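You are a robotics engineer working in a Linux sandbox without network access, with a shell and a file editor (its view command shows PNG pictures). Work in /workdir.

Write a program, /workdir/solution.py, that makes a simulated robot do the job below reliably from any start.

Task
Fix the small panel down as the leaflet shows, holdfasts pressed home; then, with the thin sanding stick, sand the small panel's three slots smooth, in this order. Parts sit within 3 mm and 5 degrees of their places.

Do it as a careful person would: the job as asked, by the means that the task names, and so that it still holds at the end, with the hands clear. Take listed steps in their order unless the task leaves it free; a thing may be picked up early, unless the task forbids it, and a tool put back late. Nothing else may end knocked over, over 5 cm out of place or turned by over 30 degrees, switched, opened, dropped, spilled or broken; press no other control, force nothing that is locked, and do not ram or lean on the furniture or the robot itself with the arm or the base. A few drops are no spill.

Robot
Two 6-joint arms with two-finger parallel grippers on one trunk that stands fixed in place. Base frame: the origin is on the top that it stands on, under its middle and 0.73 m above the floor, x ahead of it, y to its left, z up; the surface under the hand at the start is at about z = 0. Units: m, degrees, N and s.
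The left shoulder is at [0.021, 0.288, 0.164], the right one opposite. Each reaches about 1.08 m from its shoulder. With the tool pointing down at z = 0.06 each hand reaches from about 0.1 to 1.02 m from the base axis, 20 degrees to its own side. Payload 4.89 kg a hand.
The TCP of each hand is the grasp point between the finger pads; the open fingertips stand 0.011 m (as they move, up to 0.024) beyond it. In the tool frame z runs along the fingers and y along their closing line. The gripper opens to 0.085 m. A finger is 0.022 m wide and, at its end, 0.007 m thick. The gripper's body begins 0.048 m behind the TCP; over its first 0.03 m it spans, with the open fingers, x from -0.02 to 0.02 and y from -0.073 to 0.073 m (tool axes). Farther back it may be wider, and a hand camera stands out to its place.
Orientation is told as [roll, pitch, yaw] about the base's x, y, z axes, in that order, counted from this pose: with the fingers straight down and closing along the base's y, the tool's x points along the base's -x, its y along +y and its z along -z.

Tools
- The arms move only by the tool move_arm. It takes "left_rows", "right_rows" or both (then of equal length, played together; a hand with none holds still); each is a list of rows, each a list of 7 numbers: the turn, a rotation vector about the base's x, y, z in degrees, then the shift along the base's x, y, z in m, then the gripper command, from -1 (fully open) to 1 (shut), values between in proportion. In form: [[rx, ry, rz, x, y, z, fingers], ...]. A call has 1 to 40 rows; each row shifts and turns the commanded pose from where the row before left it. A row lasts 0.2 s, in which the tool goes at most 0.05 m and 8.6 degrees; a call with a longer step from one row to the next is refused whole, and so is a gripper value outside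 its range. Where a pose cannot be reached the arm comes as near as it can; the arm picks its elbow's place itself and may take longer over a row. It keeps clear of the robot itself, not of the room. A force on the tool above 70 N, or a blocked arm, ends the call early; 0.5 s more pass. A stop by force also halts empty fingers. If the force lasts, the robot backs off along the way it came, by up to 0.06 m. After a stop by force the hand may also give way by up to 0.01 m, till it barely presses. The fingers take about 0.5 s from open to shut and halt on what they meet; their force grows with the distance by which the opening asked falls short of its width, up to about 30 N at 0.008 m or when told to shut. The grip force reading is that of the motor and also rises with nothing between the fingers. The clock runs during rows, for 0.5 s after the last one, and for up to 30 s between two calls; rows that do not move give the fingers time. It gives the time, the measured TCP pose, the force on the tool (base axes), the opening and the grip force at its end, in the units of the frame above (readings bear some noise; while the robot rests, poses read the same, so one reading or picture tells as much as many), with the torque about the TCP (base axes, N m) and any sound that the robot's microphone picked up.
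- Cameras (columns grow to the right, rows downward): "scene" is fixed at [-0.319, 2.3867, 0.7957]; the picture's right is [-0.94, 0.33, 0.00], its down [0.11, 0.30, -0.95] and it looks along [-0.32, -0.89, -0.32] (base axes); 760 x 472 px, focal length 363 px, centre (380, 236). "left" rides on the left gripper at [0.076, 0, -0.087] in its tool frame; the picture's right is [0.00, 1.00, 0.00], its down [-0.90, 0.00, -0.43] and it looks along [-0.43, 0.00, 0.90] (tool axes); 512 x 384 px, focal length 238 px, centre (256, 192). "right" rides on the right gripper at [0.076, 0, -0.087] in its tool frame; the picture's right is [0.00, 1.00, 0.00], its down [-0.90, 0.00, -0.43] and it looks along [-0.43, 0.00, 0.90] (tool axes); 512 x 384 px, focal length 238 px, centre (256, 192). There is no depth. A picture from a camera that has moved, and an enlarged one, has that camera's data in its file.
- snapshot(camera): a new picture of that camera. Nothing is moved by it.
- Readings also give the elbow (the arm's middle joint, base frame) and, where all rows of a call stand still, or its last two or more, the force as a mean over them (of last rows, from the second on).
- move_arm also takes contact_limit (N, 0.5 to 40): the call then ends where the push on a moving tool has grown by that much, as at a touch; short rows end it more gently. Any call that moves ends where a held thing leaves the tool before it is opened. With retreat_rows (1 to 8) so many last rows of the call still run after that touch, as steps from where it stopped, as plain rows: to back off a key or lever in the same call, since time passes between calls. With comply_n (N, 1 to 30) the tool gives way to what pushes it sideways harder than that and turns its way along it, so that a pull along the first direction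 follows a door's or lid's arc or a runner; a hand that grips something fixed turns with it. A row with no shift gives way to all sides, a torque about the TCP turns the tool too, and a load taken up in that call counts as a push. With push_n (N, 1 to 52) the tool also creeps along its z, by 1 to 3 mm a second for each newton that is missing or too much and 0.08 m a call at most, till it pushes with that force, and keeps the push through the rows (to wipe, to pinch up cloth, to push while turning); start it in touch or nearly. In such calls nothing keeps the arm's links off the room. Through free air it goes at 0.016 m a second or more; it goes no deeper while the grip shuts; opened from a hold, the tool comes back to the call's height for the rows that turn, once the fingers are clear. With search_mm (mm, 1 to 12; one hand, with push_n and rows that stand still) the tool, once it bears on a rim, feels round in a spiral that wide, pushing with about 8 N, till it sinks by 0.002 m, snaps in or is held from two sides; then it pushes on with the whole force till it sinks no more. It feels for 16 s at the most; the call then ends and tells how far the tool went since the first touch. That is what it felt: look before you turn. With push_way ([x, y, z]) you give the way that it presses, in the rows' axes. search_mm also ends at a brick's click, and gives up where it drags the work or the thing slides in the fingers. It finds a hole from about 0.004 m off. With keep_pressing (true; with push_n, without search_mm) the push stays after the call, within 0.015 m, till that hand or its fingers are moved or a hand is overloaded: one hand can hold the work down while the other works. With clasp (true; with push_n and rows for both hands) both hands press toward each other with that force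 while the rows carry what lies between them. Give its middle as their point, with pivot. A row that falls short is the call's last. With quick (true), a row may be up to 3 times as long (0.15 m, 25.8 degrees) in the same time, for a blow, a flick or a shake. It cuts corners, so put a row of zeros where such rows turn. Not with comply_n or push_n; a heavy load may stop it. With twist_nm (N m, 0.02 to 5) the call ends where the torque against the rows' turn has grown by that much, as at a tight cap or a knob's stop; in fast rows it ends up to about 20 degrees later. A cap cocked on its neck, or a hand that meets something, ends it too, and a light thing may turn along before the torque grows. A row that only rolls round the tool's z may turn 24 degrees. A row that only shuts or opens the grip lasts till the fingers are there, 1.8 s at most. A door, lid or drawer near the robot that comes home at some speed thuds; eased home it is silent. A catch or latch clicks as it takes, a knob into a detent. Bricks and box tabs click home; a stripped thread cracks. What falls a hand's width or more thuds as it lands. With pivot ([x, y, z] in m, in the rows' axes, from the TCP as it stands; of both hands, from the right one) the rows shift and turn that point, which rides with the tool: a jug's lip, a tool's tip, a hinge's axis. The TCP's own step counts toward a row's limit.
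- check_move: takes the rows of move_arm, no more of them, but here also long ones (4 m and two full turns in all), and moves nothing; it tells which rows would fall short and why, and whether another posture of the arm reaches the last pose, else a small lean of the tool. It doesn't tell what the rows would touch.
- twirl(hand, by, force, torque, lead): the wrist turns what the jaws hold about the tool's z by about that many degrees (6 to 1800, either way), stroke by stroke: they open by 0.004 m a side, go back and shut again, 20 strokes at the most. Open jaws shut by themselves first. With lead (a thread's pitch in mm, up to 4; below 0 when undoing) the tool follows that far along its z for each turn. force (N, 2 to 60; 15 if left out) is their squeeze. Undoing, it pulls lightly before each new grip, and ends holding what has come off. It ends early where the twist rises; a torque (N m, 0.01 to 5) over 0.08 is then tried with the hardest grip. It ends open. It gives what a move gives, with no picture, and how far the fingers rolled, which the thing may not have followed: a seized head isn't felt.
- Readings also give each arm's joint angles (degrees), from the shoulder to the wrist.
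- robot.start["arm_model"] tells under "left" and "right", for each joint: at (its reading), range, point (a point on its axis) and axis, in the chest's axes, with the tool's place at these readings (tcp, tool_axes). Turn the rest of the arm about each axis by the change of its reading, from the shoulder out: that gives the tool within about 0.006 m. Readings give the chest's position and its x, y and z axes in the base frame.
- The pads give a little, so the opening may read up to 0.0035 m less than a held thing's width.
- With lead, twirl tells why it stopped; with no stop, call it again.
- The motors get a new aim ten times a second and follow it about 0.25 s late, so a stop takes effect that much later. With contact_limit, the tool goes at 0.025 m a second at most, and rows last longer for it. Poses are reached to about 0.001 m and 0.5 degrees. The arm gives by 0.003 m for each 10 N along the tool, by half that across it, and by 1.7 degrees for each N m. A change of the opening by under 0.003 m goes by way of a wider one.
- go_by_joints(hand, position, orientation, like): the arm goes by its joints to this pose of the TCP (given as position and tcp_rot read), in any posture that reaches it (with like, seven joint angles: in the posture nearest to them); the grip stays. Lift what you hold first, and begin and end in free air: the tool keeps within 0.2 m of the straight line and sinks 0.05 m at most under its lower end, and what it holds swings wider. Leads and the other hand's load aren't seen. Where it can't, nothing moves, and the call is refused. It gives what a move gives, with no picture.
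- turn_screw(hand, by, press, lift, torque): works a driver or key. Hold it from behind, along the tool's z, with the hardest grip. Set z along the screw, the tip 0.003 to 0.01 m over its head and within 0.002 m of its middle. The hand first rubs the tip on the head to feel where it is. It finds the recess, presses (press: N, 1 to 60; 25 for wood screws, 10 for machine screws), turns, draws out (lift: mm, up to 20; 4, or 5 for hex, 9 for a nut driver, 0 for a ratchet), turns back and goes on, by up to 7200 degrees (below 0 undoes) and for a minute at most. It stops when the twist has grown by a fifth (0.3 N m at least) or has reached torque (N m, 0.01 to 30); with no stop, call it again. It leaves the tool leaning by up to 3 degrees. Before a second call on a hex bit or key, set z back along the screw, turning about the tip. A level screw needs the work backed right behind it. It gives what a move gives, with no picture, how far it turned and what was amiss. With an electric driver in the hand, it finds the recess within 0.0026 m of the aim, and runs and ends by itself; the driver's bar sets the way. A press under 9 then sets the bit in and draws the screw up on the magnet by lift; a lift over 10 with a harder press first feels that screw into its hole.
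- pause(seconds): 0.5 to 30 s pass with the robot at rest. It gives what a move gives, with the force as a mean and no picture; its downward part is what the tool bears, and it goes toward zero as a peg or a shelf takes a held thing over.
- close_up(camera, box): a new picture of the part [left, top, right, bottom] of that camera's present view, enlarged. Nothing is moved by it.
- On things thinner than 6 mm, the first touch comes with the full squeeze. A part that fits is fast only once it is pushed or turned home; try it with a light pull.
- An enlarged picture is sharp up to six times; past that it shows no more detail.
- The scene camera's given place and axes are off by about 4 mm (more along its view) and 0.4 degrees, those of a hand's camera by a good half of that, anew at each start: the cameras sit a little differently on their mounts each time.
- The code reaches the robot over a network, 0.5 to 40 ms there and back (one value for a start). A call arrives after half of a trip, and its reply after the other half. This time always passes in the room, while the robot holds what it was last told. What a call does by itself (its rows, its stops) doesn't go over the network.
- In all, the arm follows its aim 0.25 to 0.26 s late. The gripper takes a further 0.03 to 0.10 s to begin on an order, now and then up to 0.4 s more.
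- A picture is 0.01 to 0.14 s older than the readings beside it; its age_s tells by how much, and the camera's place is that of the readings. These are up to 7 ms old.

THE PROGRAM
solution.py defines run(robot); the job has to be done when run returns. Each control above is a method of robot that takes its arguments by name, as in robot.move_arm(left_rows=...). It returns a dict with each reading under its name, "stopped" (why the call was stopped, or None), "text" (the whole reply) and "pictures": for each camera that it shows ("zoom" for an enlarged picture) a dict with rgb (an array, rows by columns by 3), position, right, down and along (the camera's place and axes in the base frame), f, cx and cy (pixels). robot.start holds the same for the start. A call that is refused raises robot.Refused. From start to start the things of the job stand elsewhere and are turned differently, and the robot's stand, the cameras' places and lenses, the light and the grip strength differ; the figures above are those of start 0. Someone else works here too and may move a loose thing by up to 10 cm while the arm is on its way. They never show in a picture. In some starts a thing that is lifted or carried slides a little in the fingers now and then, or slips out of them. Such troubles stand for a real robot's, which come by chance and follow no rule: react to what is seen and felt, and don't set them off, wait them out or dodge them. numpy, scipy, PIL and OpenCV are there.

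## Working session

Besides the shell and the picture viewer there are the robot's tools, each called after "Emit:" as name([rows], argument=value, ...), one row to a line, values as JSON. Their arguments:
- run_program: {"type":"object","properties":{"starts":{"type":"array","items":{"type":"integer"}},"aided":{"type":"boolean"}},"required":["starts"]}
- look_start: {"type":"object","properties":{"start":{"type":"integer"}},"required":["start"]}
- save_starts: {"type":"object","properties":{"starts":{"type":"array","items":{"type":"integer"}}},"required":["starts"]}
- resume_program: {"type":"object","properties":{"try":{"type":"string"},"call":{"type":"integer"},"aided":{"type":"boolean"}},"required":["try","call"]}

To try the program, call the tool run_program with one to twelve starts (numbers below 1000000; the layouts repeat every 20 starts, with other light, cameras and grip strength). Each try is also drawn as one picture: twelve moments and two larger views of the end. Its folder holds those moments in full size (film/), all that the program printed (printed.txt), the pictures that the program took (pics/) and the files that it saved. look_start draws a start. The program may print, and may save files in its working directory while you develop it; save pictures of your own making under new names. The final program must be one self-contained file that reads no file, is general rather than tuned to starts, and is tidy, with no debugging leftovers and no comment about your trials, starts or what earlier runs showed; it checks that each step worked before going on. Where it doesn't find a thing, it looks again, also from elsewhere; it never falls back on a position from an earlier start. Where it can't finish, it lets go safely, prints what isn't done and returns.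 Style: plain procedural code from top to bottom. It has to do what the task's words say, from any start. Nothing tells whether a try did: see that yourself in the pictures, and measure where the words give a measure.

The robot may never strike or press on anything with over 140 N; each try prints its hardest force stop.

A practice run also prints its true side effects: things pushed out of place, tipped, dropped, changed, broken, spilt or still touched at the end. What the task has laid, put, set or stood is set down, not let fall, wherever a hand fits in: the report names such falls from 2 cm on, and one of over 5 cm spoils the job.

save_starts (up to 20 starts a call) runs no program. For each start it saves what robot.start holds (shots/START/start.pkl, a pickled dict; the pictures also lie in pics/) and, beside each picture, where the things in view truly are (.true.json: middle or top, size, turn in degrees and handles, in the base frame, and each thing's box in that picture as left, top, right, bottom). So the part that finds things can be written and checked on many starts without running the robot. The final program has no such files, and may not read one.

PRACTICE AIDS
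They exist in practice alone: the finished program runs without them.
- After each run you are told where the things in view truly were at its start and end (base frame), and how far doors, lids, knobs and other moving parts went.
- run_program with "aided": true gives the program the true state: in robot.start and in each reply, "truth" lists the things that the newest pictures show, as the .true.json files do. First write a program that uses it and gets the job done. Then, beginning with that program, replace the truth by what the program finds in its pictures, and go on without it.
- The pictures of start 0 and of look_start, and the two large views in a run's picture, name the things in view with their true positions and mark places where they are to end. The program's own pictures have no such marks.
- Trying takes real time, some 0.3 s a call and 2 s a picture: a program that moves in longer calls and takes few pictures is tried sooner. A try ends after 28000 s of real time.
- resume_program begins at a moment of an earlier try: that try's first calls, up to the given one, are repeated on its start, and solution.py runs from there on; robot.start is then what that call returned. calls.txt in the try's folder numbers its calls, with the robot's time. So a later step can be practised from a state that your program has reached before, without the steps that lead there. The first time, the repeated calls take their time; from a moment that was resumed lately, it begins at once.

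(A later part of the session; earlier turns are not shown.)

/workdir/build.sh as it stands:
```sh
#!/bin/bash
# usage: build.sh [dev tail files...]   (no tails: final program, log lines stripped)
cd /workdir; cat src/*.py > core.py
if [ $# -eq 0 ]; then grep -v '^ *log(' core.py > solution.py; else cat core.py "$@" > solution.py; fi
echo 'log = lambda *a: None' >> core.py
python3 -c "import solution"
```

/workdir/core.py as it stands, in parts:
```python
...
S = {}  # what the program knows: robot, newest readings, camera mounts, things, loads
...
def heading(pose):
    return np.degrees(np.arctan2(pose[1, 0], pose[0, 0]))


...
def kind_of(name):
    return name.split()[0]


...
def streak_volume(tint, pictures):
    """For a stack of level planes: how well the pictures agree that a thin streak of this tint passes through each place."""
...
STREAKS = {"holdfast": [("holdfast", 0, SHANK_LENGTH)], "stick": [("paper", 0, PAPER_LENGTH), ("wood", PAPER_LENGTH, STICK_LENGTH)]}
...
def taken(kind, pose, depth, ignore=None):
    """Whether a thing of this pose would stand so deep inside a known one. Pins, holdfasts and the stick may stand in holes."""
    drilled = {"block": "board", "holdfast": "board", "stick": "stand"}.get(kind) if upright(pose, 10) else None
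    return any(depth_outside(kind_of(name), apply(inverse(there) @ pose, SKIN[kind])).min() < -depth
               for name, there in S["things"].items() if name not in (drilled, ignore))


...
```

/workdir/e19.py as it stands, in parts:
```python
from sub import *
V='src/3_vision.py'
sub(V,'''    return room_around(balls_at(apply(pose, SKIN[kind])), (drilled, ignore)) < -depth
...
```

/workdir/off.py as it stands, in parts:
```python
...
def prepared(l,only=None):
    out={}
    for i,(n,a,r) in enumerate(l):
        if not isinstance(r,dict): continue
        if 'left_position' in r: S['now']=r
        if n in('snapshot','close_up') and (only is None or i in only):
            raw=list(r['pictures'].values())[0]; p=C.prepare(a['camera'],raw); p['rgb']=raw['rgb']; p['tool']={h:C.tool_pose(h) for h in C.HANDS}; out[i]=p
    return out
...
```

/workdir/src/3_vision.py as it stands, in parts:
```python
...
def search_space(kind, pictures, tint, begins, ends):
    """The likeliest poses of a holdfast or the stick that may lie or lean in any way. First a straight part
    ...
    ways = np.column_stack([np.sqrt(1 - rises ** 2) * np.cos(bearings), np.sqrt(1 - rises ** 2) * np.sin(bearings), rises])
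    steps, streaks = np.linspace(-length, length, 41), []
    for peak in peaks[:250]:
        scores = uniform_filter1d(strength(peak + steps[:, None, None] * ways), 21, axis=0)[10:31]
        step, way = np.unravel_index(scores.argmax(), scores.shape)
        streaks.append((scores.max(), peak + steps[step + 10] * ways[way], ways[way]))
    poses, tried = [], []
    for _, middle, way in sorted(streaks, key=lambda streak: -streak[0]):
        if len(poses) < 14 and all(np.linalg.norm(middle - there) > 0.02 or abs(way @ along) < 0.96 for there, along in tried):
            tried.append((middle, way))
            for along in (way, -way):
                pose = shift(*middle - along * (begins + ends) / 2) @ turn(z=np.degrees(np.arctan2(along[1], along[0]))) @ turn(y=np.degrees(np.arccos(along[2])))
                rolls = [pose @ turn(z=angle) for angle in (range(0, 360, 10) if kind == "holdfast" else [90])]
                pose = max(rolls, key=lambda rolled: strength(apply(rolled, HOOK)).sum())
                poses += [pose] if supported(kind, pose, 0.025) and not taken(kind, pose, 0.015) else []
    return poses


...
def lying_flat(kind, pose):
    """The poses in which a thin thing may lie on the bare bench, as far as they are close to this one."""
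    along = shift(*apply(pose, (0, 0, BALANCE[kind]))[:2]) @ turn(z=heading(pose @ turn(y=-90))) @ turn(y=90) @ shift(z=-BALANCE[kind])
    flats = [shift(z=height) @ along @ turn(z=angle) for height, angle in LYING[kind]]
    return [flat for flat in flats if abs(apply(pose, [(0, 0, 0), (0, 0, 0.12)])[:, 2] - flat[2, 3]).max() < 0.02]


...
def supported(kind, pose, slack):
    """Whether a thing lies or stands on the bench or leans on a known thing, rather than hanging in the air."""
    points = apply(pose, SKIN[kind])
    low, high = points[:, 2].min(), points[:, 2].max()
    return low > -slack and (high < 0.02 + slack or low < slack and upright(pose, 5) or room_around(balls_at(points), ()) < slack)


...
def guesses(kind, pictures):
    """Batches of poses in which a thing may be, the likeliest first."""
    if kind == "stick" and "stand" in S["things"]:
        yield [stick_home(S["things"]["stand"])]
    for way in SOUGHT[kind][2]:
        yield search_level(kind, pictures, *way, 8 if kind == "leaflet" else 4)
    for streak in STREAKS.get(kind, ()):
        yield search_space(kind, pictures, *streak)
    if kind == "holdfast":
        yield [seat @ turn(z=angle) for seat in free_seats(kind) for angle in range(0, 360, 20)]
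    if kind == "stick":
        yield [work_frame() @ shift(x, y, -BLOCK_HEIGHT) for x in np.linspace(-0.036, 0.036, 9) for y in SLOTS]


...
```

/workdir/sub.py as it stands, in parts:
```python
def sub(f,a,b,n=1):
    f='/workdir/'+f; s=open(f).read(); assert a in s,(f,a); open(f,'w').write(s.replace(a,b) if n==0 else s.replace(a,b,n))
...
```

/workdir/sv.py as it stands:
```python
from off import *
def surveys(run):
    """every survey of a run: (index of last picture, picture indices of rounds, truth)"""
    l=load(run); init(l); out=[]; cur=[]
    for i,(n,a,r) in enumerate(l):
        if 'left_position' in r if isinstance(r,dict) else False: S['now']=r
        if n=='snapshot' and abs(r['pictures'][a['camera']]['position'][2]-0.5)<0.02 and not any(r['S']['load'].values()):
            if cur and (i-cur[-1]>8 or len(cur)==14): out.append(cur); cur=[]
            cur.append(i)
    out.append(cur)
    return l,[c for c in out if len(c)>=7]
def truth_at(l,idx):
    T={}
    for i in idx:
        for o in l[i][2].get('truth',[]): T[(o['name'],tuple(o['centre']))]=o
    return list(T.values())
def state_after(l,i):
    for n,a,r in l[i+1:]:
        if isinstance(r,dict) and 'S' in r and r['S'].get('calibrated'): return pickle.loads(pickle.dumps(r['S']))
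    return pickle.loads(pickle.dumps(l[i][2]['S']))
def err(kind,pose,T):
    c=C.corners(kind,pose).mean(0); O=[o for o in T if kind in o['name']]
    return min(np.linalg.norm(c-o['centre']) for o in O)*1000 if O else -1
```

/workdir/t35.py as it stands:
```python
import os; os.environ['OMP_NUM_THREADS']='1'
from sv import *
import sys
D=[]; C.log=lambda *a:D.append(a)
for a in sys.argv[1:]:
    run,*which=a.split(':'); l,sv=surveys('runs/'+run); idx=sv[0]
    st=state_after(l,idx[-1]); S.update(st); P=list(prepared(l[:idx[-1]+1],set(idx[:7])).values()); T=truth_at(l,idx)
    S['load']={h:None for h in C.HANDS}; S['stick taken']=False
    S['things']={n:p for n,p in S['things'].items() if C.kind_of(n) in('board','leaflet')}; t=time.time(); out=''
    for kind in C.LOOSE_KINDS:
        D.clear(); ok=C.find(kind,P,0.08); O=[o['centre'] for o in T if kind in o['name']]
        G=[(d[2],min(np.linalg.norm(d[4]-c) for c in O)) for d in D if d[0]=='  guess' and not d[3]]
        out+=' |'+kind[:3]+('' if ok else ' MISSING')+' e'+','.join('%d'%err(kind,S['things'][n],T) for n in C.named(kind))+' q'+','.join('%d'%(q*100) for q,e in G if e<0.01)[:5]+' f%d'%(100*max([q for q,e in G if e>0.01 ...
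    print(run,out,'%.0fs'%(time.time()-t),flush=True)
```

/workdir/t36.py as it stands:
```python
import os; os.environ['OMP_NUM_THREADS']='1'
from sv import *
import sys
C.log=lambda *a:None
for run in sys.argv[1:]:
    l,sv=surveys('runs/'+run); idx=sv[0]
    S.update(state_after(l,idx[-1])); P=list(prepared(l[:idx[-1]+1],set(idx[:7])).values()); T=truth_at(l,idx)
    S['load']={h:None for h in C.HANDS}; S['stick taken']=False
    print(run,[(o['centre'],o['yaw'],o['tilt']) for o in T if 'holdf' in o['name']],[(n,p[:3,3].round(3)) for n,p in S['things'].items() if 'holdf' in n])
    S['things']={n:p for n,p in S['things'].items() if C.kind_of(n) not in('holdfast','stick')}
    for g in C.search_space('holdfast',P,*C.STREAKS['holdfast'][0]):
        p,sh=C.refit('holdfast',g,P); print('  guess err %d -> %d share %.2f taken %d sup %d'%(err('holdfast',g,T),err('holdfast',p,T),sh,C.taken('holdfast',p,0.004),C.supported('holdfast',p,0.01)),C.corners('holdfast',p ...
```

```bash
cd /workdir; cat sub.py; cat > e20.py <<'EOF'
from sub import *
sub('src/3_vision.py','if len(poses) < 14 and all(','if len(poses) < 48 and all(')
sub('src/3_vision.py','''        yield search_space(kind, pictures, *streak)
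''','''        poses = search_space(kind, pictures, *streak)
        yield from (poses[first:first + 16] for first in range(0, len(poses), 16))
''')
EOF
python3 e20.py; ./build.sh dev/keep.py dev/rec.py; (python3 t35.py 021_start3 & python3 t35.py 020_start0; wait); python3 t36.py 021_start3 | head -60
```

```text
def sub(f,a,b,n=1):
    f='/workdir/'+f; s=open(f).read(); assert a in s,(f,a); open(f,'w').write(s.replace(a,b) if n==0 else s.replace(a,b,n))
def between(f,a,b,new):
    f='/workdir/'+f; s=open(f).read(); i=s.index(a); j=s.index(b,i+1) if b else len(s); open(f,'w').write(s[:i]+new+s[j:])
020_start0  |sta e1 q73 f17 |pan e1 q86,86 f0 |blo e0,0 q93,91 f0 |hol e1,1 q90,91 f53 |sti e1 q84 f0 48s
021_start3  |sta e0 q75 f0 |pan e1 q86,86 f0 |blo e1,0 q91,88 f0 |hol MISSING e1 q93 f62 |sti e1 q82 f0 65s
021_start3 [([0.531, -0.392, 0.009], 88.0, 90), ([0.308, -0.269, 0.009], -42.0, 90)] [('holdfast', array([ 0.25 , -0.3  ,  0.007]))]
  guess err 5 -> 1 share 0.93 taken 0 sup 1 [ 0.3089 -0.2702  0.0093]
  guess err 217 -> 212 share 0.57 taken 0 sup 0 [ 0.5447 -0.181   0.0309]
  guess err 217 -> 214 share 0.62 taken 0 sup 1 [ 0.5435 -0.1792  0.0337]
  guess err 189 -> 190 share 0.60 taken 0 sup 1 [ 0.5384 -0.2034  0.0348]
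  guess err 189 -> 183 share 0.51 taken 0 sup 1 [ 0.5359 -0.2127  0.0465]
  guess err 169 -> 168 share 0.57 taken 0 sup 1 [ 0.5329 -0.2279  0.0453]
  guess err 169 -> 166 share 0.43 taken 0 sup 1 [ 0.5325 -0.231   0.0515]
  guess err 228 -> 226 share 0.53 taken 0 sup 1 [ 0.5474 -0.1673  0.0268]
  guess err 269 -> 268 share 0.46 taken 1 sup 1 [ 0.5468 -0.1286  0.0573]
  guess err 224 -> 221 share 0.62 taken 0 sup 1 [ 0.5475 -0.1711  0.0175]
  guess err 250 -> 240 share 0.49 taken 0 sup 1 [ 0.5426 -0.1575  0.0599]
  guess err 225 -> 220 share 0.43 taken 0 sup 1 [ 0.5409 -0.1778  0.0605]
  guess err 225 -> 225 share 0.50 taken 0 sup 1 [ 0.5428 -0.1724  0.0565]
  guess err 649 -> 670 share 0.43 taken 1 sup 1 [0.417  0.3926 0.0328]
  guess err 642 -> 643 share 0.53 taken 1 sup 1 [0.4102 0.3667 0.0216]
  guess err 645 -> 659 share 0.43 taken 1 sup 0 [0.3957 0.3842 0.0186]
  guess err 649 -> 648 share 0.49 taken 1 sup 1 [0.431  0.3674 0.0418]
  guess err 315 -> 306 share 0.48 taken 0 sup 1 [ 0.4628 -0.008   0.0508]
  guess err 315 -> 306 share 0.30 taken 0 sup 1 [ 0.4636 -0.0077  0.0492]
  guess err 113 -> 117 share 0.34 taken 1 sup 1 [ 0.2075 -0.2614  0.0702]
  guess err 113 -> 111 share 0.28 taken 1 sup 1 [ 0.2067 -0.2658  0.055 ]
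  guess err 206 -> 208 share 0.35 taken 0 sup 1 [ 0.5355 -0.1978  0.0841]
  guess err 160 -> 160 share 0.50 taken 0 sup 1 [ 0.5291 -0.2421  0.065 ]
  guess err 198 -> 200 share 0.36 taken 0 sup 1 [ 0.3937 -0.0904  0.0386]
  guess err 198 -> 202 share 0.26 taken 1 sup 1 [ 0.3916 -0.0854  0.0305]
  guess err 634 -> 639 share 0.51 taken 1 sup 1 [0.3936 0.3643 0.0288]
  guess err 630 -> 630 share 0.40 taken 1 sup 1 [0.4026 0.3546 0.0069]
  guess err 359 -> 351 share 0.38 taken 0 sup 1 [0.4628 0.0435 0.0501]
  guess err 359 -> 356 share 0.30 taken 0 sup 1 [0.4633 0.0496 0.0494]
  guess err 237 -> 227 share 0.39 taken 0 sup 1 [ 0.5377 -0.1787  0.0878]
  guess err 270 -> 268 share 0.55 taken 0 sup 1 [ 0.5466 -0.1326  0.0783]
  guess err 407 -> 398 share 0.39 taken 0 sup 1 [0.4633 0.0953 0.0501]
  guess err 407 -> 403 share 0.27 taken 0 sup 1 [0.4643 0.1007 0.0487]
  guess err 432 -> 424 share 0.46 taken 0 sup 1 [0.463  0.1245 0.0498]
  guess err 432 -> 426 share 0.23 taken 0 sup 1 [0.4645 0.1257 0.0489]
  guess err 642 -> 634 share 0.27 taken 0 sup 0 [0.4234 0.3501 0.0881]
  guess err 617 -> 615 share 0.50 taken 0 sup 1 [0.3887 0.3402 0.0515]
  guess err 176 -> 174 share 0.33 taken 0 sup 1 [ 0.5218 -0.2536  0.1152]
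  guess err 216 -> 210 share 0.37 taken 0 sup 1 [ 0.5305 -0.2127  0.1195]
  guess err 357 -> 357 share 0.42 taken 0 sup 0 [ 0.6637 -0.0601  0.0211]
  guess err 347 -> 352 share 0.51 taken 0 sup 1 [ 0.6714 -0.0683  0.017 ]
  guess err 464 -> 459 share 0.44 taken 0 sup 1 [0.4633 0.161  0.0501]
  guess err 464 -> 459 share 0.31 taken 0 sup 1 [0.4653 0.1606 0.05  ]
  guess err 305 -> 297 share 0.49 taken 0 sup 0 [ 0.4593 -0.0125  0.0045]
  guess err 327 -> 322 share 0.32 taken 0 sup 1 [0.4603 0.0128 0.0462]
  guess err 142 -> 143 share 0.24 taken 1 sup 1 [ 0.1921 -0.2048  0.0644]
  guess err 136 -> 134 share 0.27 taken 1 sup 1 [ 0.1992 -0.2077  0.0578]
  guess err 129 -> 123 share 0.25 taken 0 sup 1 [ 0.4692 -0.2991  0.0617]
  guess err 131 -> 129 share 0.27 taken 1 sup 1 [ 0.4647 -0.2907  0.0555]
```

```bash
cd /workdir; cat > t37.py <<'EOF'
import os; os.environ['OMP_NUM_THREADS']='1'
from sv import *
import sys, cv2
C.log=lambda *a:None
run=sys.argv[1]
l,sv=surveys('runs/'+run); idx=sv[0]
S.update(state_after(l,idx[-1])); P=list(prepared(l[:idx[-1]+1],set(idx[:7])).values()); T=truth_at(l,idx)
S['load']={h:None for h in C.HANDS}; S['stick taken']=False
print([(n,p[:3,3].round(3),round(C.heading(p))) for n,p in S['things'].items()])
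print([(o['name'],o['centre']) for o in T])
S['things']={n:p for n,p in S['things'].items() if C.kind_of(n) not in('holdfast','stick')}
V=C.streak_volume('holdfast',P)
im=(np.clip(V[::-1,::-1,0],0,1)*255).astype(np.uint8); im2=(np.clip(V[::-1,::-1].max(2),0,1)*255).astype(np.uint8)
ims=[np.clip(np.exp(p['log'])-8,0,255).astype(np.uint8)[...,::-1] for p in P]
top=cv2.cvtColor(np.hstack([im,im2]),cv2.COLOR_GRAY2BGR); top=cv2.resize(top,(1024,int(top.shape[0]*1024/top.shape[1])))
cv2.imwrite('v/a.png',np.vstack([top,np.hstack([ims[3],ims[6]])]))
EOF
python3 t37.py 021_start3
```

```text
[('board', array([0.336, 0.097, 0.025]), 0), ('leaflet', array([0.652, 0.165, 0.   ]), 5), ('stand', array([ 0.488, -0.18 ,  0.   ]), -99), ('panel', array([0.296, 0.462, 0.   ]), 52), ('block', array([ 0.119, -0.265,  0.   ]), 14), ('block 2', array([ 0.222, -0.11 ,  0.   ]), -174), ('holdfast', array([ 0.25 , -0.3  ,  0.007]), 138), ('stick', array([ 0.512, -0.106,  0.008]), -7)]
[('bearer block', [0.222, -0.11, 0.032]), ('bearer block', [0.117, -0.264, 0.032]), ('small panel', [0.296, 0.461, 0.01]), ('holdfast', [0.531, -0.392, 0.009]), ('thin sanding stick', [0.511, -0.108, 0.108]), ('holdfast', [0.308, -0.269, 0.009]), ('leaflet', [0.654, 0.162, 0.133]), ('leaflet', [0.644, -0.725, 0.133]), ('tool stand', [0.487, -0.18, 0.025])]
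```

View /workdir/v/a.png

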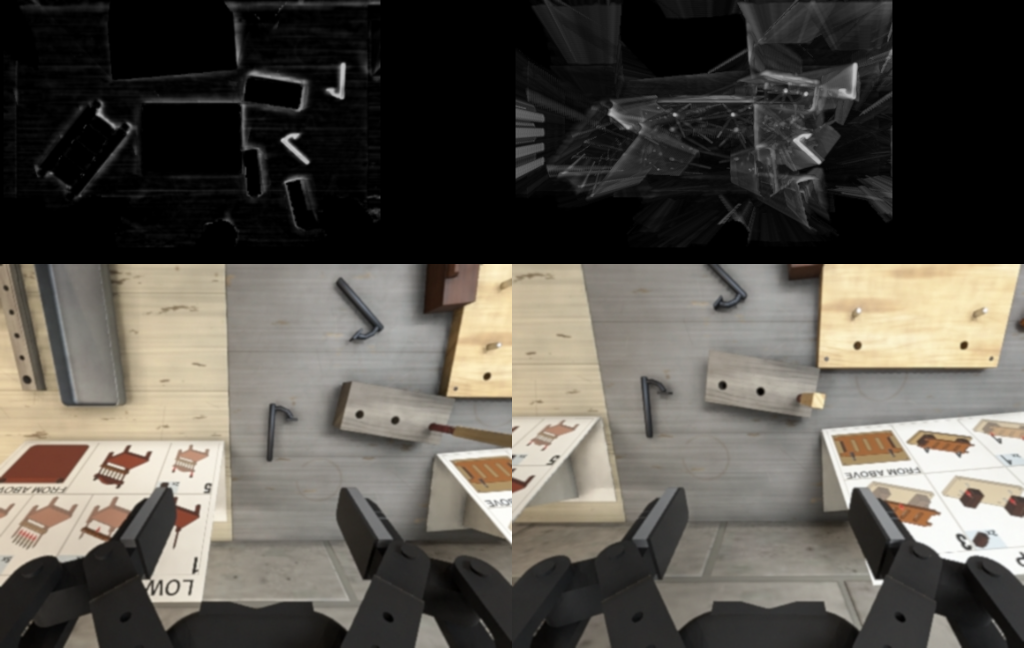

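```bash
cd /workdir; cat > t38.py <<'EOF'
import os; os.environ['OMP_NUM_THREADS']='1'
from sv import *
import sys
C.log=lambda *a:None
run=sys.argv[1]
l,sv=surveys('runs/'+run); idx=sv[0]
S.update(state_after(l,idx[-1])); P=list(prepared(l[:idx[-1]+1],set(idx[:7])).values()); T=truth_at(l,idx)
S['load']={h:None for h in C.HANDS}; S['stick taken']=False
S['things']={n:p for n,p in S['things'].items() if C.kind_of(n) not in('holdfast','stick')}
sup=C.supported
def s2(k,p,sl):
    r=sup(k,p,sl); e=err(k,p,T)
    if e<40: print('err',e,'sup',r,'taken',C.taken(k,p,0.015),p[:3,3],p[:3,2],p[:3,0])
    return r
C.supported=s2
C.search_space('holdfast',P,*C.STREAKS['holdfast'][0])
EOF
python3 t38.py 021_start3; python3 t38.py 020_start0
```

```text
err 32.9855314981557 sup False taken False [ 0.3373 -0.2107  0.0007] [-0.7006 -0.711   0.0601] [ 0.204  -0.2803 -0.938 ]
err 5.601371983444636 sup True taken False [ 0.2511 -0.2981  0.0081] [ 0.7006  0.711  -0.0601] [-0.7123  0.7019 -0.    ]
err 15.176491666686658 sup False taken False [ 0.4688 -0.4079  0.0028] [ 0.9959 -0.0825  0.0378] [-0.0242 -0.643  -0.7655]
err 11.511500165763866 sup False taken False [ 0.5912 -0.418   0.0075] [-0.9959  0.0825 -0.0378] [-0.039  -0.7654 -0.6423]
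err 23.94507276261101 sup False taken False [ 0.2518 -0.2936  0.0014] [0.7339 0.5657 0.376 ] [-0.071  -0.4866  0.8707]
err 39.87870379228938 sup False taken False [ 0.342  -0.224   0.0476] [-0.7339 -0.5657 -0.376 ] [ 0.1872  0.3636 -0.9126]
err 29.4492254911054 sup False taken False [ 0.5346 -0.3364  0.0823] [-0.5109 -0.5947 -0.6207] [-0.8591  0.329   0.392 ]
err 36.32296787707621 sup True taken False [ 0.502  -0.1175  0.0056] [0.2993 0.9541 0.0122] [ 0.4803 -0.1395 -0.866 ]
err 4.668279854606978 sup True taken False [ 0.5388 -0.0001  0.0071] [-0.2993 -0.9541 -0.0122] [-0.9542  0.2993  0.    ]
err 37.57000411069282 sup True taken False [ 0.3887 -0.3077  0.0007] [-0.9907  0.1235  0.0567] [-0.1226 -0.6325 -0.7648]
err 5.797251357822712 sup True taken False [ 0.2668 -0.2925  0.0077] [ 0.9907 -0.1235 -0.0567] [ 0.1237  0.9923 -0.    ]
err 22.327839902588515 sup True taken False [ 0.5343 -0.0023  0.0032] [-0.1914 -0.797   0.5729] [0.1337 0.557  0.8197]
err 18.62946769100255 sup True taken False [ 0.2766 -0.2677  0.0387] [ 0.8857 -0.3782 -0.2692] [ 0.3437  0.9241 -0.1672]
err 23.809497968359107 sup True taken False [ 0.5062 -0.1147  0.0007] [0.1696 0.7382 0.6529] [-0.3133 -0.5878  0.7459]
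err 32.75265308993994 sup True taken False [ 0.5271 -0.0239  0.081 ] [-0.1696 -0.7382 -0.6529] [-0.9746  0.224   0.    ]
```

```bash
cd /workdir; cat > e21.py <<'EOF'
from sub import *
sub('src/3_vision.py','if len(poses) < 48 and all(','if len(poses) < 32 and all(')
sub('src/3_vision.py','''                poses += [pose] if supported(kind, pose, 0.025) and not taken(kind, pose, 0.015) else []
''','''                if (lying_flat(kind, pose) or supported(kind, pose, 0.025)) and not taken(kind, pose, 0.015):
                    poses.append(pose)
''')
EOF
python3 e21.py; ./build.sh dev/keep.py dev/rec.py; R=$(ls runs | grep -E '^0(19|20|21)_'); echo $R | wc -w; (python3 t35.py $(echo $R | cut -d' ' -f1-18) > o1.txt 2>&1 & python3 t35.py $(echo $R | cut -d' ' -f19-36) > o2.txt 2>&1; wait); cat o1.txt o2.txt
```

```text
36
Still running in the background as job /tmp/bash_jobs.1000/542e472b914b (pid 6743).
```

```bash
cd /workdir; cat o1.txt o2.txt
```

```text
019_start14  |sta e0 q72 f0 |pan e0 q90,90 f0 |blo e0,0 q93,89 f0 |hol e1,0 q93,89 f56 |sti e0 q86 f0 47s
019_start16  |sta e0 q79 f0 |pan e1 q91,91 f0 |blo e0,0 q96,93 f0 |hol e0,1 q93,93 f48 |sti e0 q81 f0 44s
019_start17  |sta e0 q78 f0 |pan e1 q88,86 f0 |blo e1,0 q94,88 f0 |hol e0,2 q96,95 f70 |sti e0 q86 f0 47s
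019_start18  |sta e0 q75 f0 |pan e1 q89,89 f0 |blo e0,1 q93,88 f0 |hol e1,1 q94,88 f49 |sti e1 q83 f0 45s
019_start19  |sta e0 q77 f0 |pan e1 q88,88 f0 |blo e1,0 q94,91 f0 |hol e1,1 q95,95 f45 |sti e0 q84 f0 43s
019_start22  |sta e1 q72 f23 |pan e0 q92,92 f0 |blo e1,1 q91,90 f0 |hol e1,0 q96,94 f56 |sti e0 q76 f0 43s
019_start24  |sta e0 q77 f0 |pan e1 q86,86 f0 |blo e0,0 q90,83 f0 |hol e1,1 q96,94 f46 |sti e0 q79 f0 40s
019_start3  |sta e0 q76 f0 |pan e1 q87,87 f0 |blo e1,0 q93,88 f0 |hol e1,2 q95,94 f68 |sti e1 q85 f0 37s
019_start31  |sta e1 q70 f0 |pan e1 q85,85 f0 |blo e0,1 q93,92 f0 |hol e1,1 q94,89 f65 |sti e1 q83 f0 39s
019_start32  |sta e0 q79 f0 |pan e1 q90,89 f0 |blo e0,1 q95,90 f0 |hol e1,1 q97,95 f46 |sti e0 q89 f0 34s
019_start8  |sta e0 q77 f22 |pan e1 q87,87 f0 |blo e0,0 q89,86 f0 |hol e1,1 q92,92 f56 |sti e1 q81 f0 38s
019_start9  |sta e0 q75 f0 |pan e0 q93,93 f0 |blo e0,0 q91,85 f0 |hol e1,0 q93,92 f60 |sti e0 q84 f0 41s
020_start0  |sta e1 q73 f17 |pan e1 q86,86 f0 |blo e0,0 q93,91 f0 |hol e1,1 q90,91 f53 |sti e1 q84 f0 59s
020_start1  |sta e0 q75 f0 |pan e1 q93,93 f0 |blo e0,0 q93,90 f0 |hol e1,0 q96,88 f39 |sti e0 q80 f0 37s
020_start10  |sta e0 q77 f0 |pan e1 q93,93 f0 |blo e0,0 q96,90 f0 |hol e0,0 q95,93 f57 |sti e0 q89 f0 38s
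020_start13  |sta e1 q71 f0 |pan e0 q89,89 f0 |blo e2,1 q86,80 f0 |hol e1,2 q95,93 f67 |sti e1 q80 f0 41s
020_start15  |sta e0 q76 f0 |pan e1 q88,88 f0 |blo e0,0 q95,89 f0 |hol e1,1 q96,95 f71 |sti e1 q84 f0 34s
020_start16  |sta e0 q79 f0 |pan e0 q90,90 f0 |blo e0,0 q96,93 f0 |hol e1,0 q92,92 f47 |sti e0 q85 f0 34s
020_start18  |sta e0 q74 f0 |pan e1 q89,89 f0 |blo e0,0 q91,88 f0 |hol e1,1 q95,87 f50 |sti e0 q82 f0 40s
020_start2  |sta e1 q78 f0 |pan e0 q93,93 f0 |blo e1,0 q92,89 f0 |hol e0,1 q95,95 f53 |sti e0 q85 f0 45s
020_start4  |sta e0 q78 f0 |pan e1 q85,85 f0 |blo e0,0 q86,82 f0 |hol e0,1 q95,95 f50 |sti e0 q85 f0 42s
020_start5  |sta e0 q76 f0 |pan e1 q92,92 f0 |blo e0,0 q94,89 f0 |hol e1,1 q92,89 f65 |sti e0 q84 f0 41s
020_start6  |sta e0 q75 f0 |pan e1 q92,92 f0 |blo e0,0 q96,87 f0 |hol e1,0 q92,88 f60 |sti e0 q83 f0 40s
020_start7  |sta e0 q78 f0 |pan e1 q91,91 f0 |blo e0,0 q89,87 f0 |hol e1,0 q97,94 f66 |sti e1 q86 f0 44s
021_start1  |sta e0 q76 f0 |pan e1 q92,92 f0 |blo e0,0 q93,90 f0 |hol e1,0 q94,88 f46 |sti e0 q82 f0 37s
021_start10  |sta e0 q76 f0 |pan e1 q92,92 f0 |blo e0,0 q96,89 f0 |hol e0,0 q96,93 f63 |sti e0 q88 f0 35s
021_start13  |sta e1 q71 f0 |pan e0 q89,89 f0 |blo e1,1 q84,79 f0 |hol e2,1 q95,93 f61 |sti e1 q80 f0 39s
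021_start15  |sta e0 q76 f0 |pan e1 q89,89 f0 |blo e0,0 q95,89 f0 |hol e1,1 q97,95 f66 |sti e1 q79 f0 43s
021_start16  |sta e0 q79 f0 |pan e1 q92,92 f0 |blo e0,0 q96,93 f0 |hol e0,0 q94,93 f56 |sti e0 q84 f0 35s
021_start18  |sta e0 q76 f0 |pan e2 q88,88 f0 |blo e0,1 q93,89 f0 |hol e1,2 q95,89 f53 |sti e1 q82 f0 33s
021_start2  |sta e1 q78 f0 |pan e0 q92,92 f0 |blo e1,0 q93,90 f0 |hol e1,0 q96,94 f60 |sti e0 q84 f0 39s
021_start3  |sta e0 q75 f0 |pan e1 q86,86 f0 |blo e1,0 q91,88 f0 |hol e2,1 q93,93 f62 |sti e1 q82 f0 43s
021_start4  |sta e0 q78 f0 |pan e0 q86,86 f0 |blo e0,0 q82,80 f0 |hol e0,1 q96,93 f56 |sti e0 q87 f0 37s
021_start5  |sta e1 q76 f0 |pan e1 q92,92 f0 |blo e0,0 q93,89 f0 |hol e1,1 q93,89 f61 |sti e0 q84 f0 42s
021_start7  |sta e0 q80 f0 |pan e1 q88,88 f0 |blo e0,0 q89,87 f0 |hol e1,0 q97,96 f64 |sti e0 q88 f0 35s
021_start9  |sta e0 q74 f13 |pan e0 q94,94 f0 |blo e0,4 q91,85 f0 |hol e1,1 q94,92 f56 |sti e0 q86 f0 37s
```

```bash
cd /workdir; (python3 fake.py 0 1 2 3 4 5 6 7 8 9 > o1.txt 2>&1 & python3 fake.py 10 11 13 14 15 16 17 18 19 > o2.txt 2>&1; wait); cat o1.txt o2.txt
```

```text
0 |part r0/18 |part r0/19 |part l14/15 |hold r0/19 M8 P19 |hold l0/1 r15/-6 M8 m15 P19 |sand r0/19 |insp OK 33s
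1 |part r0/14 |part r0/19 |part l15/15 |hold l1/18 M10 P19 |hold r29/11 M10 P19 |sand r0/19 |insp OK 24s
2 |part r0/19 |part r29/13 |part l15/15 |hold r30/11 M10 P19 |hold r30/-9 r9/-12 M8 P19 |sand r0/19 |insp OK 50s
3 |part r0/19 |part r29/6 |part l15/15 |hold r0/19 M8 P19 |hold r9/15 M8 P19 |sand r0/18 |insp OK 15s
4 |move r0/18 LAY DOWN |part r14/12 |part r15/16 |part l0/17 |hold r1/19 M8 P19 |hold r0/9 r0/8 M8 P19 |sand r0/18 |insp OK 27s
5 |part r0/19 |part r58/6 LAY DOWN |part r0/13 |part l0/19 |hold r0/2 M8 P19 |hold r1/1 r0/1 M8 P19 |sand r0/19 |insp OK 77s
6 |part r14/17 |part r15/14 |part l0/19 |hold r0/17 M8 P19 |hold r14/14 M8 P19 |sand r0/19 |insp OK 14s
7 |move r0/15 LAY DOWN |part l0/19 |part r14/17 |part l0/19 |hold r0/18 M8 P19 |hold r0/18 M8 P19 |sand r0/18 |insp OK 16s
8 |move r3/9 LAY DOWN |part l0/19 |part r30/8 |part l0/10 |hold r0/19 r0/17 M8 P19 |hold r28/-14 r0/15 M8 P19 |sand r0/18 |insp OK 93s
9 |part r0/19 |part r14/17 |part l15/15 |hold r0/18 M8 P19 |hold r0/6 M8 P19 |sand r0/19 |insp OK 18s
10 |part r0/19 |part r15/17 |part l0/19 |hold r0/18 M8 P19 |hold r0/18 M8 P19 |sand r0/19 |insp OK 11s
11 |part r0/19 |part r0/19 |move r28/-4 LAY DOWN |part l0/18 |hold r0/19 M10 P19 |hold r12/11 M8 P19 |sand r0/19 |insp OK 40s
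13 |part r0/14 |part r14/17 |part l0/18 |hold r0/19 M8 P19 |hold r0/18 M8 P19 |sand r0/19 |insp OK 18s
14 |part r15/10 |part r0/19 |part l0/13 |hold r15/10 r0/10 M8 P19 |hold r1/-5 l0/-5 M8 P19 |sand r0/19 |insp OK 68s
15 |part r0/19 |part r57/-4 |move l15/14 LAY DOWN |part l0/19 |hold r0/19 M8 P19 |hold r0/19 M8 P19 |sand r0/18 |insp OK 20s
16 |part r0/17 |part r15/11 |part l0/19 |hold r0/19 M8 P19 |hold l0/18 M13 P19 |sand r0/19 |insp w75 OK 19s
17 |part r0/19 |part r15/17 |part l0/19 |hold l0/18 M13 P19 |hold r0/18 M8 P19 |sand r0/19 |insp OK 13s
18 |part r0/19 |part r14/17 |part l0/19 |hold r0/19 l0/17 M8 P19 |hold r14/-4 M8 P19 |sand r0/18 |insp OK 30s
19 |part r0/19 |part r57/6 |part l0/18 |hold r0/18 M8 P19 |hold l0/13 M8 P19 |sand r0/19 |insp OK 17s
```

```bash
cd /workdir; cp -r src src_old6; ./build.sh; grep -n "log(" solution.py | grep -v np.log | head; wc -l solution.py; python3 -m pyflakes solution.py 2>&1 | head
```

```text
1873 solution.py
python3.13: No module named pyflakes
```

Emit:
run_program(starts=[100,101,102,103,104,105,106,107,108,109,110,111])

```text
start 100: the program ran to its end; ended at 776 s after 422 calls; force stops 0; side effects: none; picture: runs/022_start100/film.png
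truly, at the start (base frame, m): bearer block middle [0.234, -0.114, 0.032], turned -112.0 degrees; bearer block middle [0.297, -0.23, 0.032], turned -91.0 degrees; small panel middle [0.271, 0.441, 0.01], turned -68.0 degrees; holdfast middle [0.539, -0.067, 0.009], turned 161.0 degrees; thin sanding stick middle [0.482, -0.165, 0.108], turned -132.0 degrees; leaflet middle [0.576, 0.24, 0.133], turned -95.0 degrees; tool stand middle [0.515, -0.233, 0.025], turned -55.0 degrees
truly, at the end (base frame, m): bearer block middle [0.315, 0.206, 0.057], turned 90.0 degrees; bearer block middle [0.315, -0.012, 0.057], turned -90.0 degrees; small panel middle [0.316, 0.098, 0.085], turned -90.0 degrees; holdfast middle [0.394, -0.002, 0.067], turned -90.0 degrees; holdfast middle [0.394, 0.196, 0.067], turned -89.0 degrees; thin sanding stick middle [0.483, -0.165, 0.108], turned -173.0 degrees; leaflet middle [0.576, 0.24, 0.133], turned -95.0 degrees
The panel is fixed down, its slots are smooth and the stick is back in its stand.

start 101: the program ran to its end; ended at 827 s after 455 calls; force stops 0; side effects: none; picture: runs/022_start101/film.png
truly, at the start (base frame, m): bearer block middle [0.241, -0.136, 0.032], turned 98.0 degrees; bearer block middle [0.281, -0.227, 0.032], turned -93.0 degrees; small panel middle [0.283, 0.454, 0.01], turned 125.0 degrees; holdfast middle [0.496, 0.004, 0.009], turned -149.0 degrees; holdfast middle [0.312, -0.355, 0.009], turned 17.0 degrees; thin sanding stick middle [0.493, -0.142, 0.108], turned 82.0 degrees; leaflet middle [0.664, 0.137, 0.133], turned -90.0 degrees; tool stand middle [0.504, -0.218, 0.025], turned -72.0 degrees; leaflet middle [0.644, -0.725, 0.133], turned -90.0 degrees
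truly, at the end (base frame, m): bearer block middle [0.315, -0.012, 0.057], turned -90.0 degrees; bearer block middle [0.315, 0.206, 0.057], turned 90.0 degrees; small panel middle [0.316, 0.098, 0.085], turned 90.0 degrees; holdfast middle [0.394, -0.002, 0.067], turned -89.0 degrees; holdfast middle [0.394, 0.196, 0.067], turned -90.0 degrees; thin sanding stick middle [0.493, -0.142, 0.108], turned 34.0 degrees
Trying again, because the holdfast has slipped out of the fingers.
The panel is fixed down, its slots are smooth and the stick is back in its stand.

start 102: the program ran to its end; ended at 818 s after 428 calls; force stops 0; side effects: none; picture: runs/022_start102/film.png
truly, at the start (base frame, m): bearer block middle [0.267, -0.115, 0.032], turned -92.0 degrees; bearer block middle [0.142, -0.259, 0.032], turned 112.0 degrees; small panel middle [0.3, 0.469, 0.01], turned 84.0 degrees; holdfast middle [0.473, -0.366, 0.009], turned 50.0 degrees; holdfast middle [0.576, -0.288, 0.009], turned -150.0 degrees; thin sanding stick middle [0.475, -0.152, 0.108], turned -131.0 degrees; leaflet middle [0.579, 0.191, 0.133], turned -83.0 degrees; tool stand middle [0.49, -0.226, 0.025], turned -70.0 degrees; leaflet middle [0.644, -0.725, 0.133], turned -90.0 degrees
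truly, at the end (base frame, m): bearer block middle [0.315, 0.206, 0.057], turned 90.0 degrees; bearer block middle [0.315, -0.012, 0.057], turned -90.0 degrees; small panel middle [0.316, 0.098, 0.085], turned -90.0 degrees; holdfast middle [0.394, 0.196, 0.067], turned -90.0 degrees; holdfast middle [0.394, -0.002, 0.067], turned -90.0 degrees; thin sanding stick middle [0.476, -0.152, 0.108], turned 36.0 degrees
The panel is fixed down, its slots are smooth and the stick is back in its stand.

start 103: the program ran to its end; ended at 784 s after 421 calls; force stops 0; side effects: none; picture: runs/022_start103/film.png
truly, at the start (base frame, m): bearer block middle [0.222, -0.11, 0.032], turned -84.0 degrees; bearer block middle [0.117, -0.264, 0.032], turned 104.0 degrees; small panel middle [0.296, 0.461, 0.01], turned -38.0 degrees; holdfast middle [0.531, -0.392, 0.009], turned 88.0 degrees; holdfast middle [0.308, -0.269, 0.009], turned -42.0 degrees; thin sanding stick middle [0.511, -0.108, 0.108], turned 56.0 degrees; leaflet middle [0.654, 0.162, 0.133], turned -85.0 degrees; tool stand middle [0.487, -0.18, 0.025], turned -99.0 degrees
truly, at the end (base frame, m): bearer block middle [0.315, 0.206, 0.057], turned 90.0 degrees; bearer block middle [0.315, -0.012, 0.057], turned -90.0 degrees; small panel middle [0.316, 0.098, 0.085], turned -90.0 degrees; holdfast middle [0.394, -0.002, 0.067], turned -91.0 degrees; holdfast middle [0.394, 0.196, 0.067], turned -90.0 degrees; thin sanding stick middle [0.511, -0.108, 0.108], turned 174.0 degrees
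The panel is fixed down, its slots are smooth and the stick is back in its stand.

start 104: the program ran to its end; ended at 801 s after 434 calls; force stops 0; side effects: none; picture: runs/022_start104/film.png
truly, at the start (base frame, m): bearer block middle [0.169, -0.223, 0.032], turned 87.0 degrees; bearer block middle [0.24, -0.318, 0.032], turned -94.0 degrees; small panel middle [0.299, 0.369, 0.01], turned -12.0 degrees; holdfast middle [0.38, -0.146, 0.034], turned 10.0 degrees; holdfast middle [0.376, -0.431, 0.009], turned 5.0 degrees; thin sanding stick middle [0.556, -0.254, 0.108], turned 38.0 degrees; leaflet middle [0.65, 0.027, 0.133], turned -86.0 degrees; tool stand middle [0.511, -0.315, 0.025], turned -117.0 degrees
truly, at the end (base frame, m): bearer block middle [0.315, -0.112, 0.057], turned -90.0 degrees; bearer block middle [0.315, 0.106, 0.057], turned 90.0 degrees; small panel middle [0.316, -0.002, 0.085], turned -90.0 degrees; holdfast middle [0.394, -0.102, 0.067], turned -90.0 degrees; holdfast middle [0.394, 0.096, 0.067], turned -89.0 degrees; thin sanding stick middle [0.556, -0.254, 0.108], turned -90.0 degrees; tool stand middle [0.511, -0.315, 0.025], turned -117.0 degrees
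The panel is fixed down, its slots are smooth and the stick is back in its stand.

start 105: the program ran to its end; ended at 901 s after 453 calls; force stops 0; side effects: none; picture: runs/022_start105/film.png
truly, at the start (base frame, m): bearer block middle [0.173, -0.287, 0.032], turned 54.0 degrees; small panel middle [0.439, 0.471, 0.01], turned 83.0 degrees; holdfast middle [0.507, 0.069, 0.009], turned 164.0 degrees; holdfast middle [0.568, -0.309, 0.009], turned 6.0 degrees; thin sanding stick middle [0.458, -0.149, 0.108], turned 65.0 degrees; leaflet middle [0.63, 0.058, 0.133], turned -86.0 degrees; tool stand middle [0.446, -0.224, 0.025], turned -90.0 degrees; leaflet middle [0.644, -0.725, 0.133], turned -90.0 degrees
truly, at the end (base frame, m): bearer block middle [0.315, 0.206, 0.057], turned 90.0 degrees; bearer block middle [0.315, -0.012, 0.057], turned -90.0 degrees; small panel middle [0.315, 0.098, 0.085], turned -90.0 degrees; holdfast middle [0.394, 0.196, 0.067], turned -89.0 degrees; holdfast middle [0.394, -0.002, 0.067], turned -90.0 degrees; thin sanding stick middle [0.457, -0.149, 0.108], turned -62.0 degrees
The panel is fixed down, its slots are smooth and the stick is back in its stand.

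start 106: the program ran to its end; ended at 898 s after 508 calls; force stops 0; side effects: none; picture: runs/022_start106/film.png
truly, at the start (base frame, m): bearer block middle [0.14, -0.205, 0.032], turned -124.0 degrees; bearer block middle [0.268, -0.431, 0.032], turned -60.0 degrees; small panel middle [0.384, 0.376, 0.01], turned 110.0 degrees; holdfast middle [0.627, -0.196, 0.009], turned -167.0 degrees; holdfast middle [0.388, -0.436, 0.009], turned 130.0 degrees; thin sanding stick middle [0.467, -0.233, 0.108], turned -94.0 degrees; leaflet middle [0.652, 0.122, 0.133], turned -94.0 degrees; tool stand middle [0.455, -0.308, 0.025], turned -90.0 degrees
truly, at the end (base frame, m): bearer block middle [0.315, -0.112, 0.057], turned -90.0 degrees; bearer block middle [0.315, 0.106, 0.057], turned 90.0 degrees; small panel middle [0.316, -0.002, 0.085], turned 90.0 degrees; holdfast middle [0.394, 0.096, 0.067], turned -91.0 degrees; holdfast middle [0.394, -0.102, 0.067], turned -89.0 degrees; thin sanding stick middle [0.467, -0.233, 0.108], turned -161.0 degrees; tool stand middle [0.455, -0.308, 0.025], turned -90.0 degrees
Trying again, because the block is not where it was.
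Trying again, because the right hand was stopped: stopped in row 5 (right hand): the held thing left the tool; the commanded pose is now the measured one.
The panel is fixed down, its slots are smooth and the stick is back in its stand.

start 107: the program ran to its end; ended at 1125 s after 626 calls; force stops 0; side effects: none; picture: runs/022_start107/film.png
truly, at the start (base frame, m): bearer block middle [0.155, -0.052, 0.032], turned -168.0 degrees; bearer block middle [0.29, -0.38, 0.032], turned 80.0 degrees; small panel middle [0.333, 0.469, 0.01], turned -47.0 degrees; holdfast middle [0.432, 0.083, 0.034], turned 120.0 degrees; holdfast middle [0.601, -0.209, 0.009], turned -10.0 degrees; thin sanding stick middle [0.453, -0.107, 0.108], turned 67.0 degrees; leaflet middle [0.675, 0.179, 0.133], turned -91.0 degrees; tool stand middle [0.444, -0.182, 0.025], turned -88.0 degrees
truly, at the end (base frame, m): bearer block middle [0.315, 0.206, 0.057], turned 90.0 degrees; bearer block middle [0.315, -0.012, 0.057], turned -90.0 degrees; small panel middle [0.316, 0.098, 0.085], turned -90.0 degrees; holdfast middle [0.394, 0.196, 0.067], turned -89.0 degrees; holdfast middle [0.394, -0.002, 0.067], turned -90.0 degrees; thin sanding stick middle [0.454, -0.107, 0.108], turned 0.0 degrees
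Trying again, because the holdfast is not between the fingers.
Trying again, because the left hand did not get through: stopped in row 9 (left hand): the held thing left the tool; the commanded pose is now the measured one.
Trying again, because the left hand did not get through: stopped in row 9 (left hand): the held thing left the tool; the commanded pose is now the measured one.
Trying again, because the right hand did not get through: stopped in row 23 (right hand): the held thing left the tool; the commanded pose is now the measured one.
The panel is fixed down, its slots are smooth and the stick is back in its stand.

start 108: the program ran to its end; ended at 1054 s after 555 calls; force stops 0; side effects: none; picture: runs/022_start108/film.png
truly, at the start (base frame, m): small panel middle [0.293, 0.386, 0.01], turned -8.0 degrees; holdfast middle [0.577, -0.15, 0.009], turned 21.0 degrees; holdfast middle [0.4, -0.13, 0.009], turned 84.0 degrees; thin sanding stick middle [0.506, -0.178, 0.108], turned -9.0 degrees; leaflet middle [0.615, 0.236, 0.133], turned -87.0 degrees; tool stand middle [0.464, -0.241, 0.025], turned -115.0 degrees
truly, at the end (base frame, m): bearer block middle [0.315, 0.206, 0.057], turned 90.0 degrees; bearer block middle [0.315, -0.012, 0.057], turned -90.0 degrees; small panel middle [0.316, 0.098, 0.085], turned -90.0 degrees; holdfast middle [0.394, -0.002, 0.067], turned -90.0 degrees; holdfast middle [0.394, 0.196, 0.067], turned -90.0 degrees; thin sanding stick middle [0.506, -0.178, 0.108], turned 107.0 degrees; tool stand middle [0.464, -0.241, 0.025], turned -115.0 degrees
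Trying again, because the block is not where it was.
Trying again, because the holdfast has slipped out of the fingers.
The panel is fixed down, its slots are smooth and the stick is back in its stand.

start 109: the program ran to its end; ended at 889 s after 490 calls; force stops 0; side effects: none; picture: runs/022_start109/film.png
truly, at the start (base frame, m): bearer block middle [0.262, -0.27, 0.032], turned -88.0 degrees; bearer block middle [0.3, -0.457, 0.032], turned 114.0 degrees; small panel middle [0.261, 0.356, 0.01], turned 74.0 degrees; holdfast middle [0.576, -0.316, 0.009], turned -159.0 degrees; holdfast middle [0.464, -0.485, 0.009], turned -95.0 degrees; thin sanding stick middle [0.467, -0.233, 0.108], turned 65.0 degrees; leaflet middle [0.621, 0.034, 0.133], turned -99.0 degrees; tool stand middle [0.455, -0.308, 0.025], turned -90.0 degrees
truly, at the end (base frame, m): bearer block middle [0.315, 0.106, 0.057], turned 90.0 degrees; bearer block middle [0.315, -0.112, 0.057], turned -90.0 degrees; small panel middle [0.316, -0.002, 0.085], turned -90.0 degrees; holdfast middle [0.394, 0.096, 0.067], turned -89.0 degrees; holdfast middle [0.394, -0.102, 0.067], turned -91.0 degrees; thin sanding stick middle [0.492, -0.231, 0.108], turned 3.0 degrees; tool stand middle [0.471, -0.304, 0.025], turned -97.0 degrees
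Trying again, because the block does not go down onto its seat.
The panel is fixed down, its slots are smooth and the stick is back in its stand.

start 110: the program ran to its end; ended at 780 s after 424 calls; force stops 0; side effects: none; picture: runs/022_start110/film.png
truly, at the start (base frame, m): bearer block middle [0.219, -0.103, 0.032], turned -89.0 degrees; bearer block middle [0.261, -0.331, 0.032], turned 164.0 degrees; small panel middle [0.374, 0.492, 0.01], turned 71.0 degrees; holdfast middle [0.456, -0.41, 0.009], turned 158.0 degrees; holdfast middle [0.604, -0.216, 0.009], turned -134.0 degrees; thin sanding stick middle [0.454, -0.154, 0.108], turned 64.0 degrees; leaflet middle [0.663, 0.164, 0.133], turned -92.0 degrees; tool stand middle [0.441, -0.229, 0.025], turned -91.0 degrees; leaflet middle [0.644, -0.725, 0.133], turned -90.0 degrees
truly, at the end (base frame, m): bearer block middle [0.315, 0.206, 0.057], turned 90.0 degrees; bearer block middle [0.315, -0.012, 0.057], turned -90.0 degrees; small panel middle [0.316, 0.098, 0.085], turned -90.0 degrees; holdfast middle [0.394, 0.196, 0.067], turned -90.0 degrees; holdfast middle [0.394, -0.002, 0.067], turned -90.0 degrees; thin sanding stick middle [0.453, -0.154, 0.108], turned -60.0 degrees
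The panel is fixed down, its slots are smooth and the stick is back in its stand.

start 111: the program ran to its end; ended at 866 s after 464 calls; force stops 0; side effects: none; picture: runs/022_start111/film.png
truly, at the start (base frame, m): bearer block middle [0.312, -0.361, 0.032], turned -84.0 degrees; bearer block middle [0.355, -0.483, 0.032], turned -99.0 degrees; small panel middle [0.27, 0.248, 0.01], turned 173.0 degrees; holdfast middle [0.52, -0.128, 0.009], turned -38.0 degrees; holdfast middle [0.371, -0.309, 0.013], turned 95.0 degrees; thin sanding stick middle [0.517, -0.33, 0.108], turned 64.0 degrees; leaflet middle [0.675, -0.077, 0.133], turned -90.0 degrees; tool stand middle [0.504, -0.405, 0.025], turned -91.0 degrees; leaflet middle [0.644, -0.925, 0.133], turned -90.0 degrees
truly, at the end (base frame, m): bearer block middle [0.315, 0.006, 0.057], turned 90.0 degrees; bearer block middle [0.315, -0.212, 0.057], turned -90.0 degrees; small panel middle [0.316, -0.102, 0.085], turned 90.0 degrees; holdfast middle [0.394, -0.202, 0.067], turned -90.0 degrees; holdfast middle [0.394, -0.004, 0.067], turned -91.0 degrees; thin sanding stick middle [0.517, -0.33, 0.108], turned -168.0 degrees; tool stand middle [0.504, -0.405, 0.025], turned -91.0 degrees
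Trying again, because the block is not where it was.
The panel is fixed down, its slots are smooth and the stick is back in its stand.
```

```bash
cd /workdir; ls runs/022_start109 runs/022_start109/film; head -c 3000 runs/022_start109/calls.txt; ls runs/022_start109/pics | wc -l
```

```text
runs/022_start109:
calls.txt
film
film.png
pics
printed.txt
solution.py

runs/022_start109/film:
00_0s.png
01_26s.png
02_59s.png
03_127s.png
04_162s.png
05_209s.png
06_280s.png
07_349s.png
08_431s.png
09_592s.png
10_741s.png
11_889s.png
1 1.1 s move_arm
2 1.9 s move_arm
3 3.1 s move_arm
4 4.5 s move_arm
5 4.5 s check_move
6 5.8 s move_arm
7 5.8 s check_move
8 9.6 s move_arm
9 9.6 s snapshot
10 9.7 s check_move
11 12.6 s move_arm
12 12.6 s snapshot
13 12.8 s check_move
14 15.3 s move_arm
15 15.3 s snapshot
16 15.5 s check_move
17 19.0 s move_arm
18 19.0 s check_move
19 20.7 s move_arm
20 20.7 s snapshot
21 20.8 s check_move
22 23.1 s move_arm
23 23.1 s snapshot
24 23.2 s check_move
25 25.7 s move_arm
26 25.7 s snapshot
27 25.9 s check_move
28 28.8 s move_arm
29 28.8 s snapshot
30 38.1 s check_move
31 42.0 s move_arm
32 42.0 s close_up
33 42.1 s check_move
34 45.6 s move_arm
35 45.6 s close_up
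36 45.7 s check_move
37 48.8 s move_arm
38 48.8 s close_up
39 48.9 s check_move
40 52.4 s move_arm
41 52.5 s check_move
42 56.0 s move_arm
43 56.0 s close_up
44 56.1 s check_move
45 59.2 s move_arm
46 59.2 s close_up
47 59.3 s check_move
48 62.8 s move_arm
49 62.8 s close_up
50 92.8 s check_move
51 97.9 s move_arm
52 98.0 s check_move
53 101.1 s move_arm
54 101.1 s close_up
55 102.7 s move_arm
56 103.8 s move_arm
57 104.9 s move_arm
58 106.0 s move_arm
59 107.1 s move_arm
60 111.6 s move_arm
61 112.7 s move_arm
62 113.8 s move_arm
63 115.0 s move_arm
64 116.0 s move_arm
65 116.0 s snapshot
66 117.7 s move_arm
67 119.2 s move_arm
68 119.2 s snapshot
69 119.7 s check_move
70 127.4 s move_arm
71 127.4 s snapshot
72 128.6 s move_arm
73 129.7 s move_arm
74 130.8 s move_arm
75 132.9 s move_arm
76 134.8 s move_arm
77 136.7 s move_arm
78 139.2 s move_arm
79 140.7 s move_arm
80 140.7 s close_up
81 144.3 s check_move
82 150.2 s move_arm
83 150.2 s close_up
84 151.9 s move_arm
85 153.0 s move_arm
86 154.1 s move_arm
87 155.2 s move_arm
88 156.3 s move_arm
89 160.8 s move_arm
90 161.9 s move_arm
91 163.0 s move_arm
92 164.1 s move_arm
93 165.2 s move_arm
94 165.2 s snapshot
95 167.0 s move_arm
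96 168.5 s move_arm
97 168.5 s snapshot
98 169.4 s check_move
99 174.7 s move_arm
100 174.7 s snapshot
101 176.5 s move_arm
102 177.6 s move_arm
103 178.7 s move_arm
104 179.8 s move_arm
105 181.1 s move_arm
106 182.4 s move_arm
107 182.4 s snapshot
108 184.2 s move_arm
109 185.3 s move_arm
110 186.6 s move_arm
111 187.7 s move_arm
112 188.9 s move_arm
113 190.2 s move_arm
114 190.2 s snapshot
115 191.8 s move_arm
116 192.9 s move_arm
117 194.1 s move_arm
118 195.4 s move_arm
119 196.7 s move_arm
120 200.2 s check_move
121 208.9 s move_arm
122 211.6 s move_arm
123 215.3 s move_arm
124 216.8 s move_arm
125 219.3 s move_arm
126 219.5 s check_move
127 225.8 s move_arm
128 225.8 s check_move
129 227.1 s move_arm
130 227.1 s snapshot
131 227.3 s check_move
132 230.3 s move_arm
133 230.3 s snapshot
134 230.3 s check_move
135 232.8 s move_arm
136 232.8 s snapshot
137 232.9 s check_move
138 236.5 s move_arm
139 236.5 s check_move
140 238.2 s move_arm
141 238.2 s snapshot
142 238.3 s check_move
143 240.6 s move_arm
144 240.6 s snapshot
145 240.7 s check_move
146 243.0 s move_arm
147 243.0 s snapshot
148 243.1 s check_move
198
```

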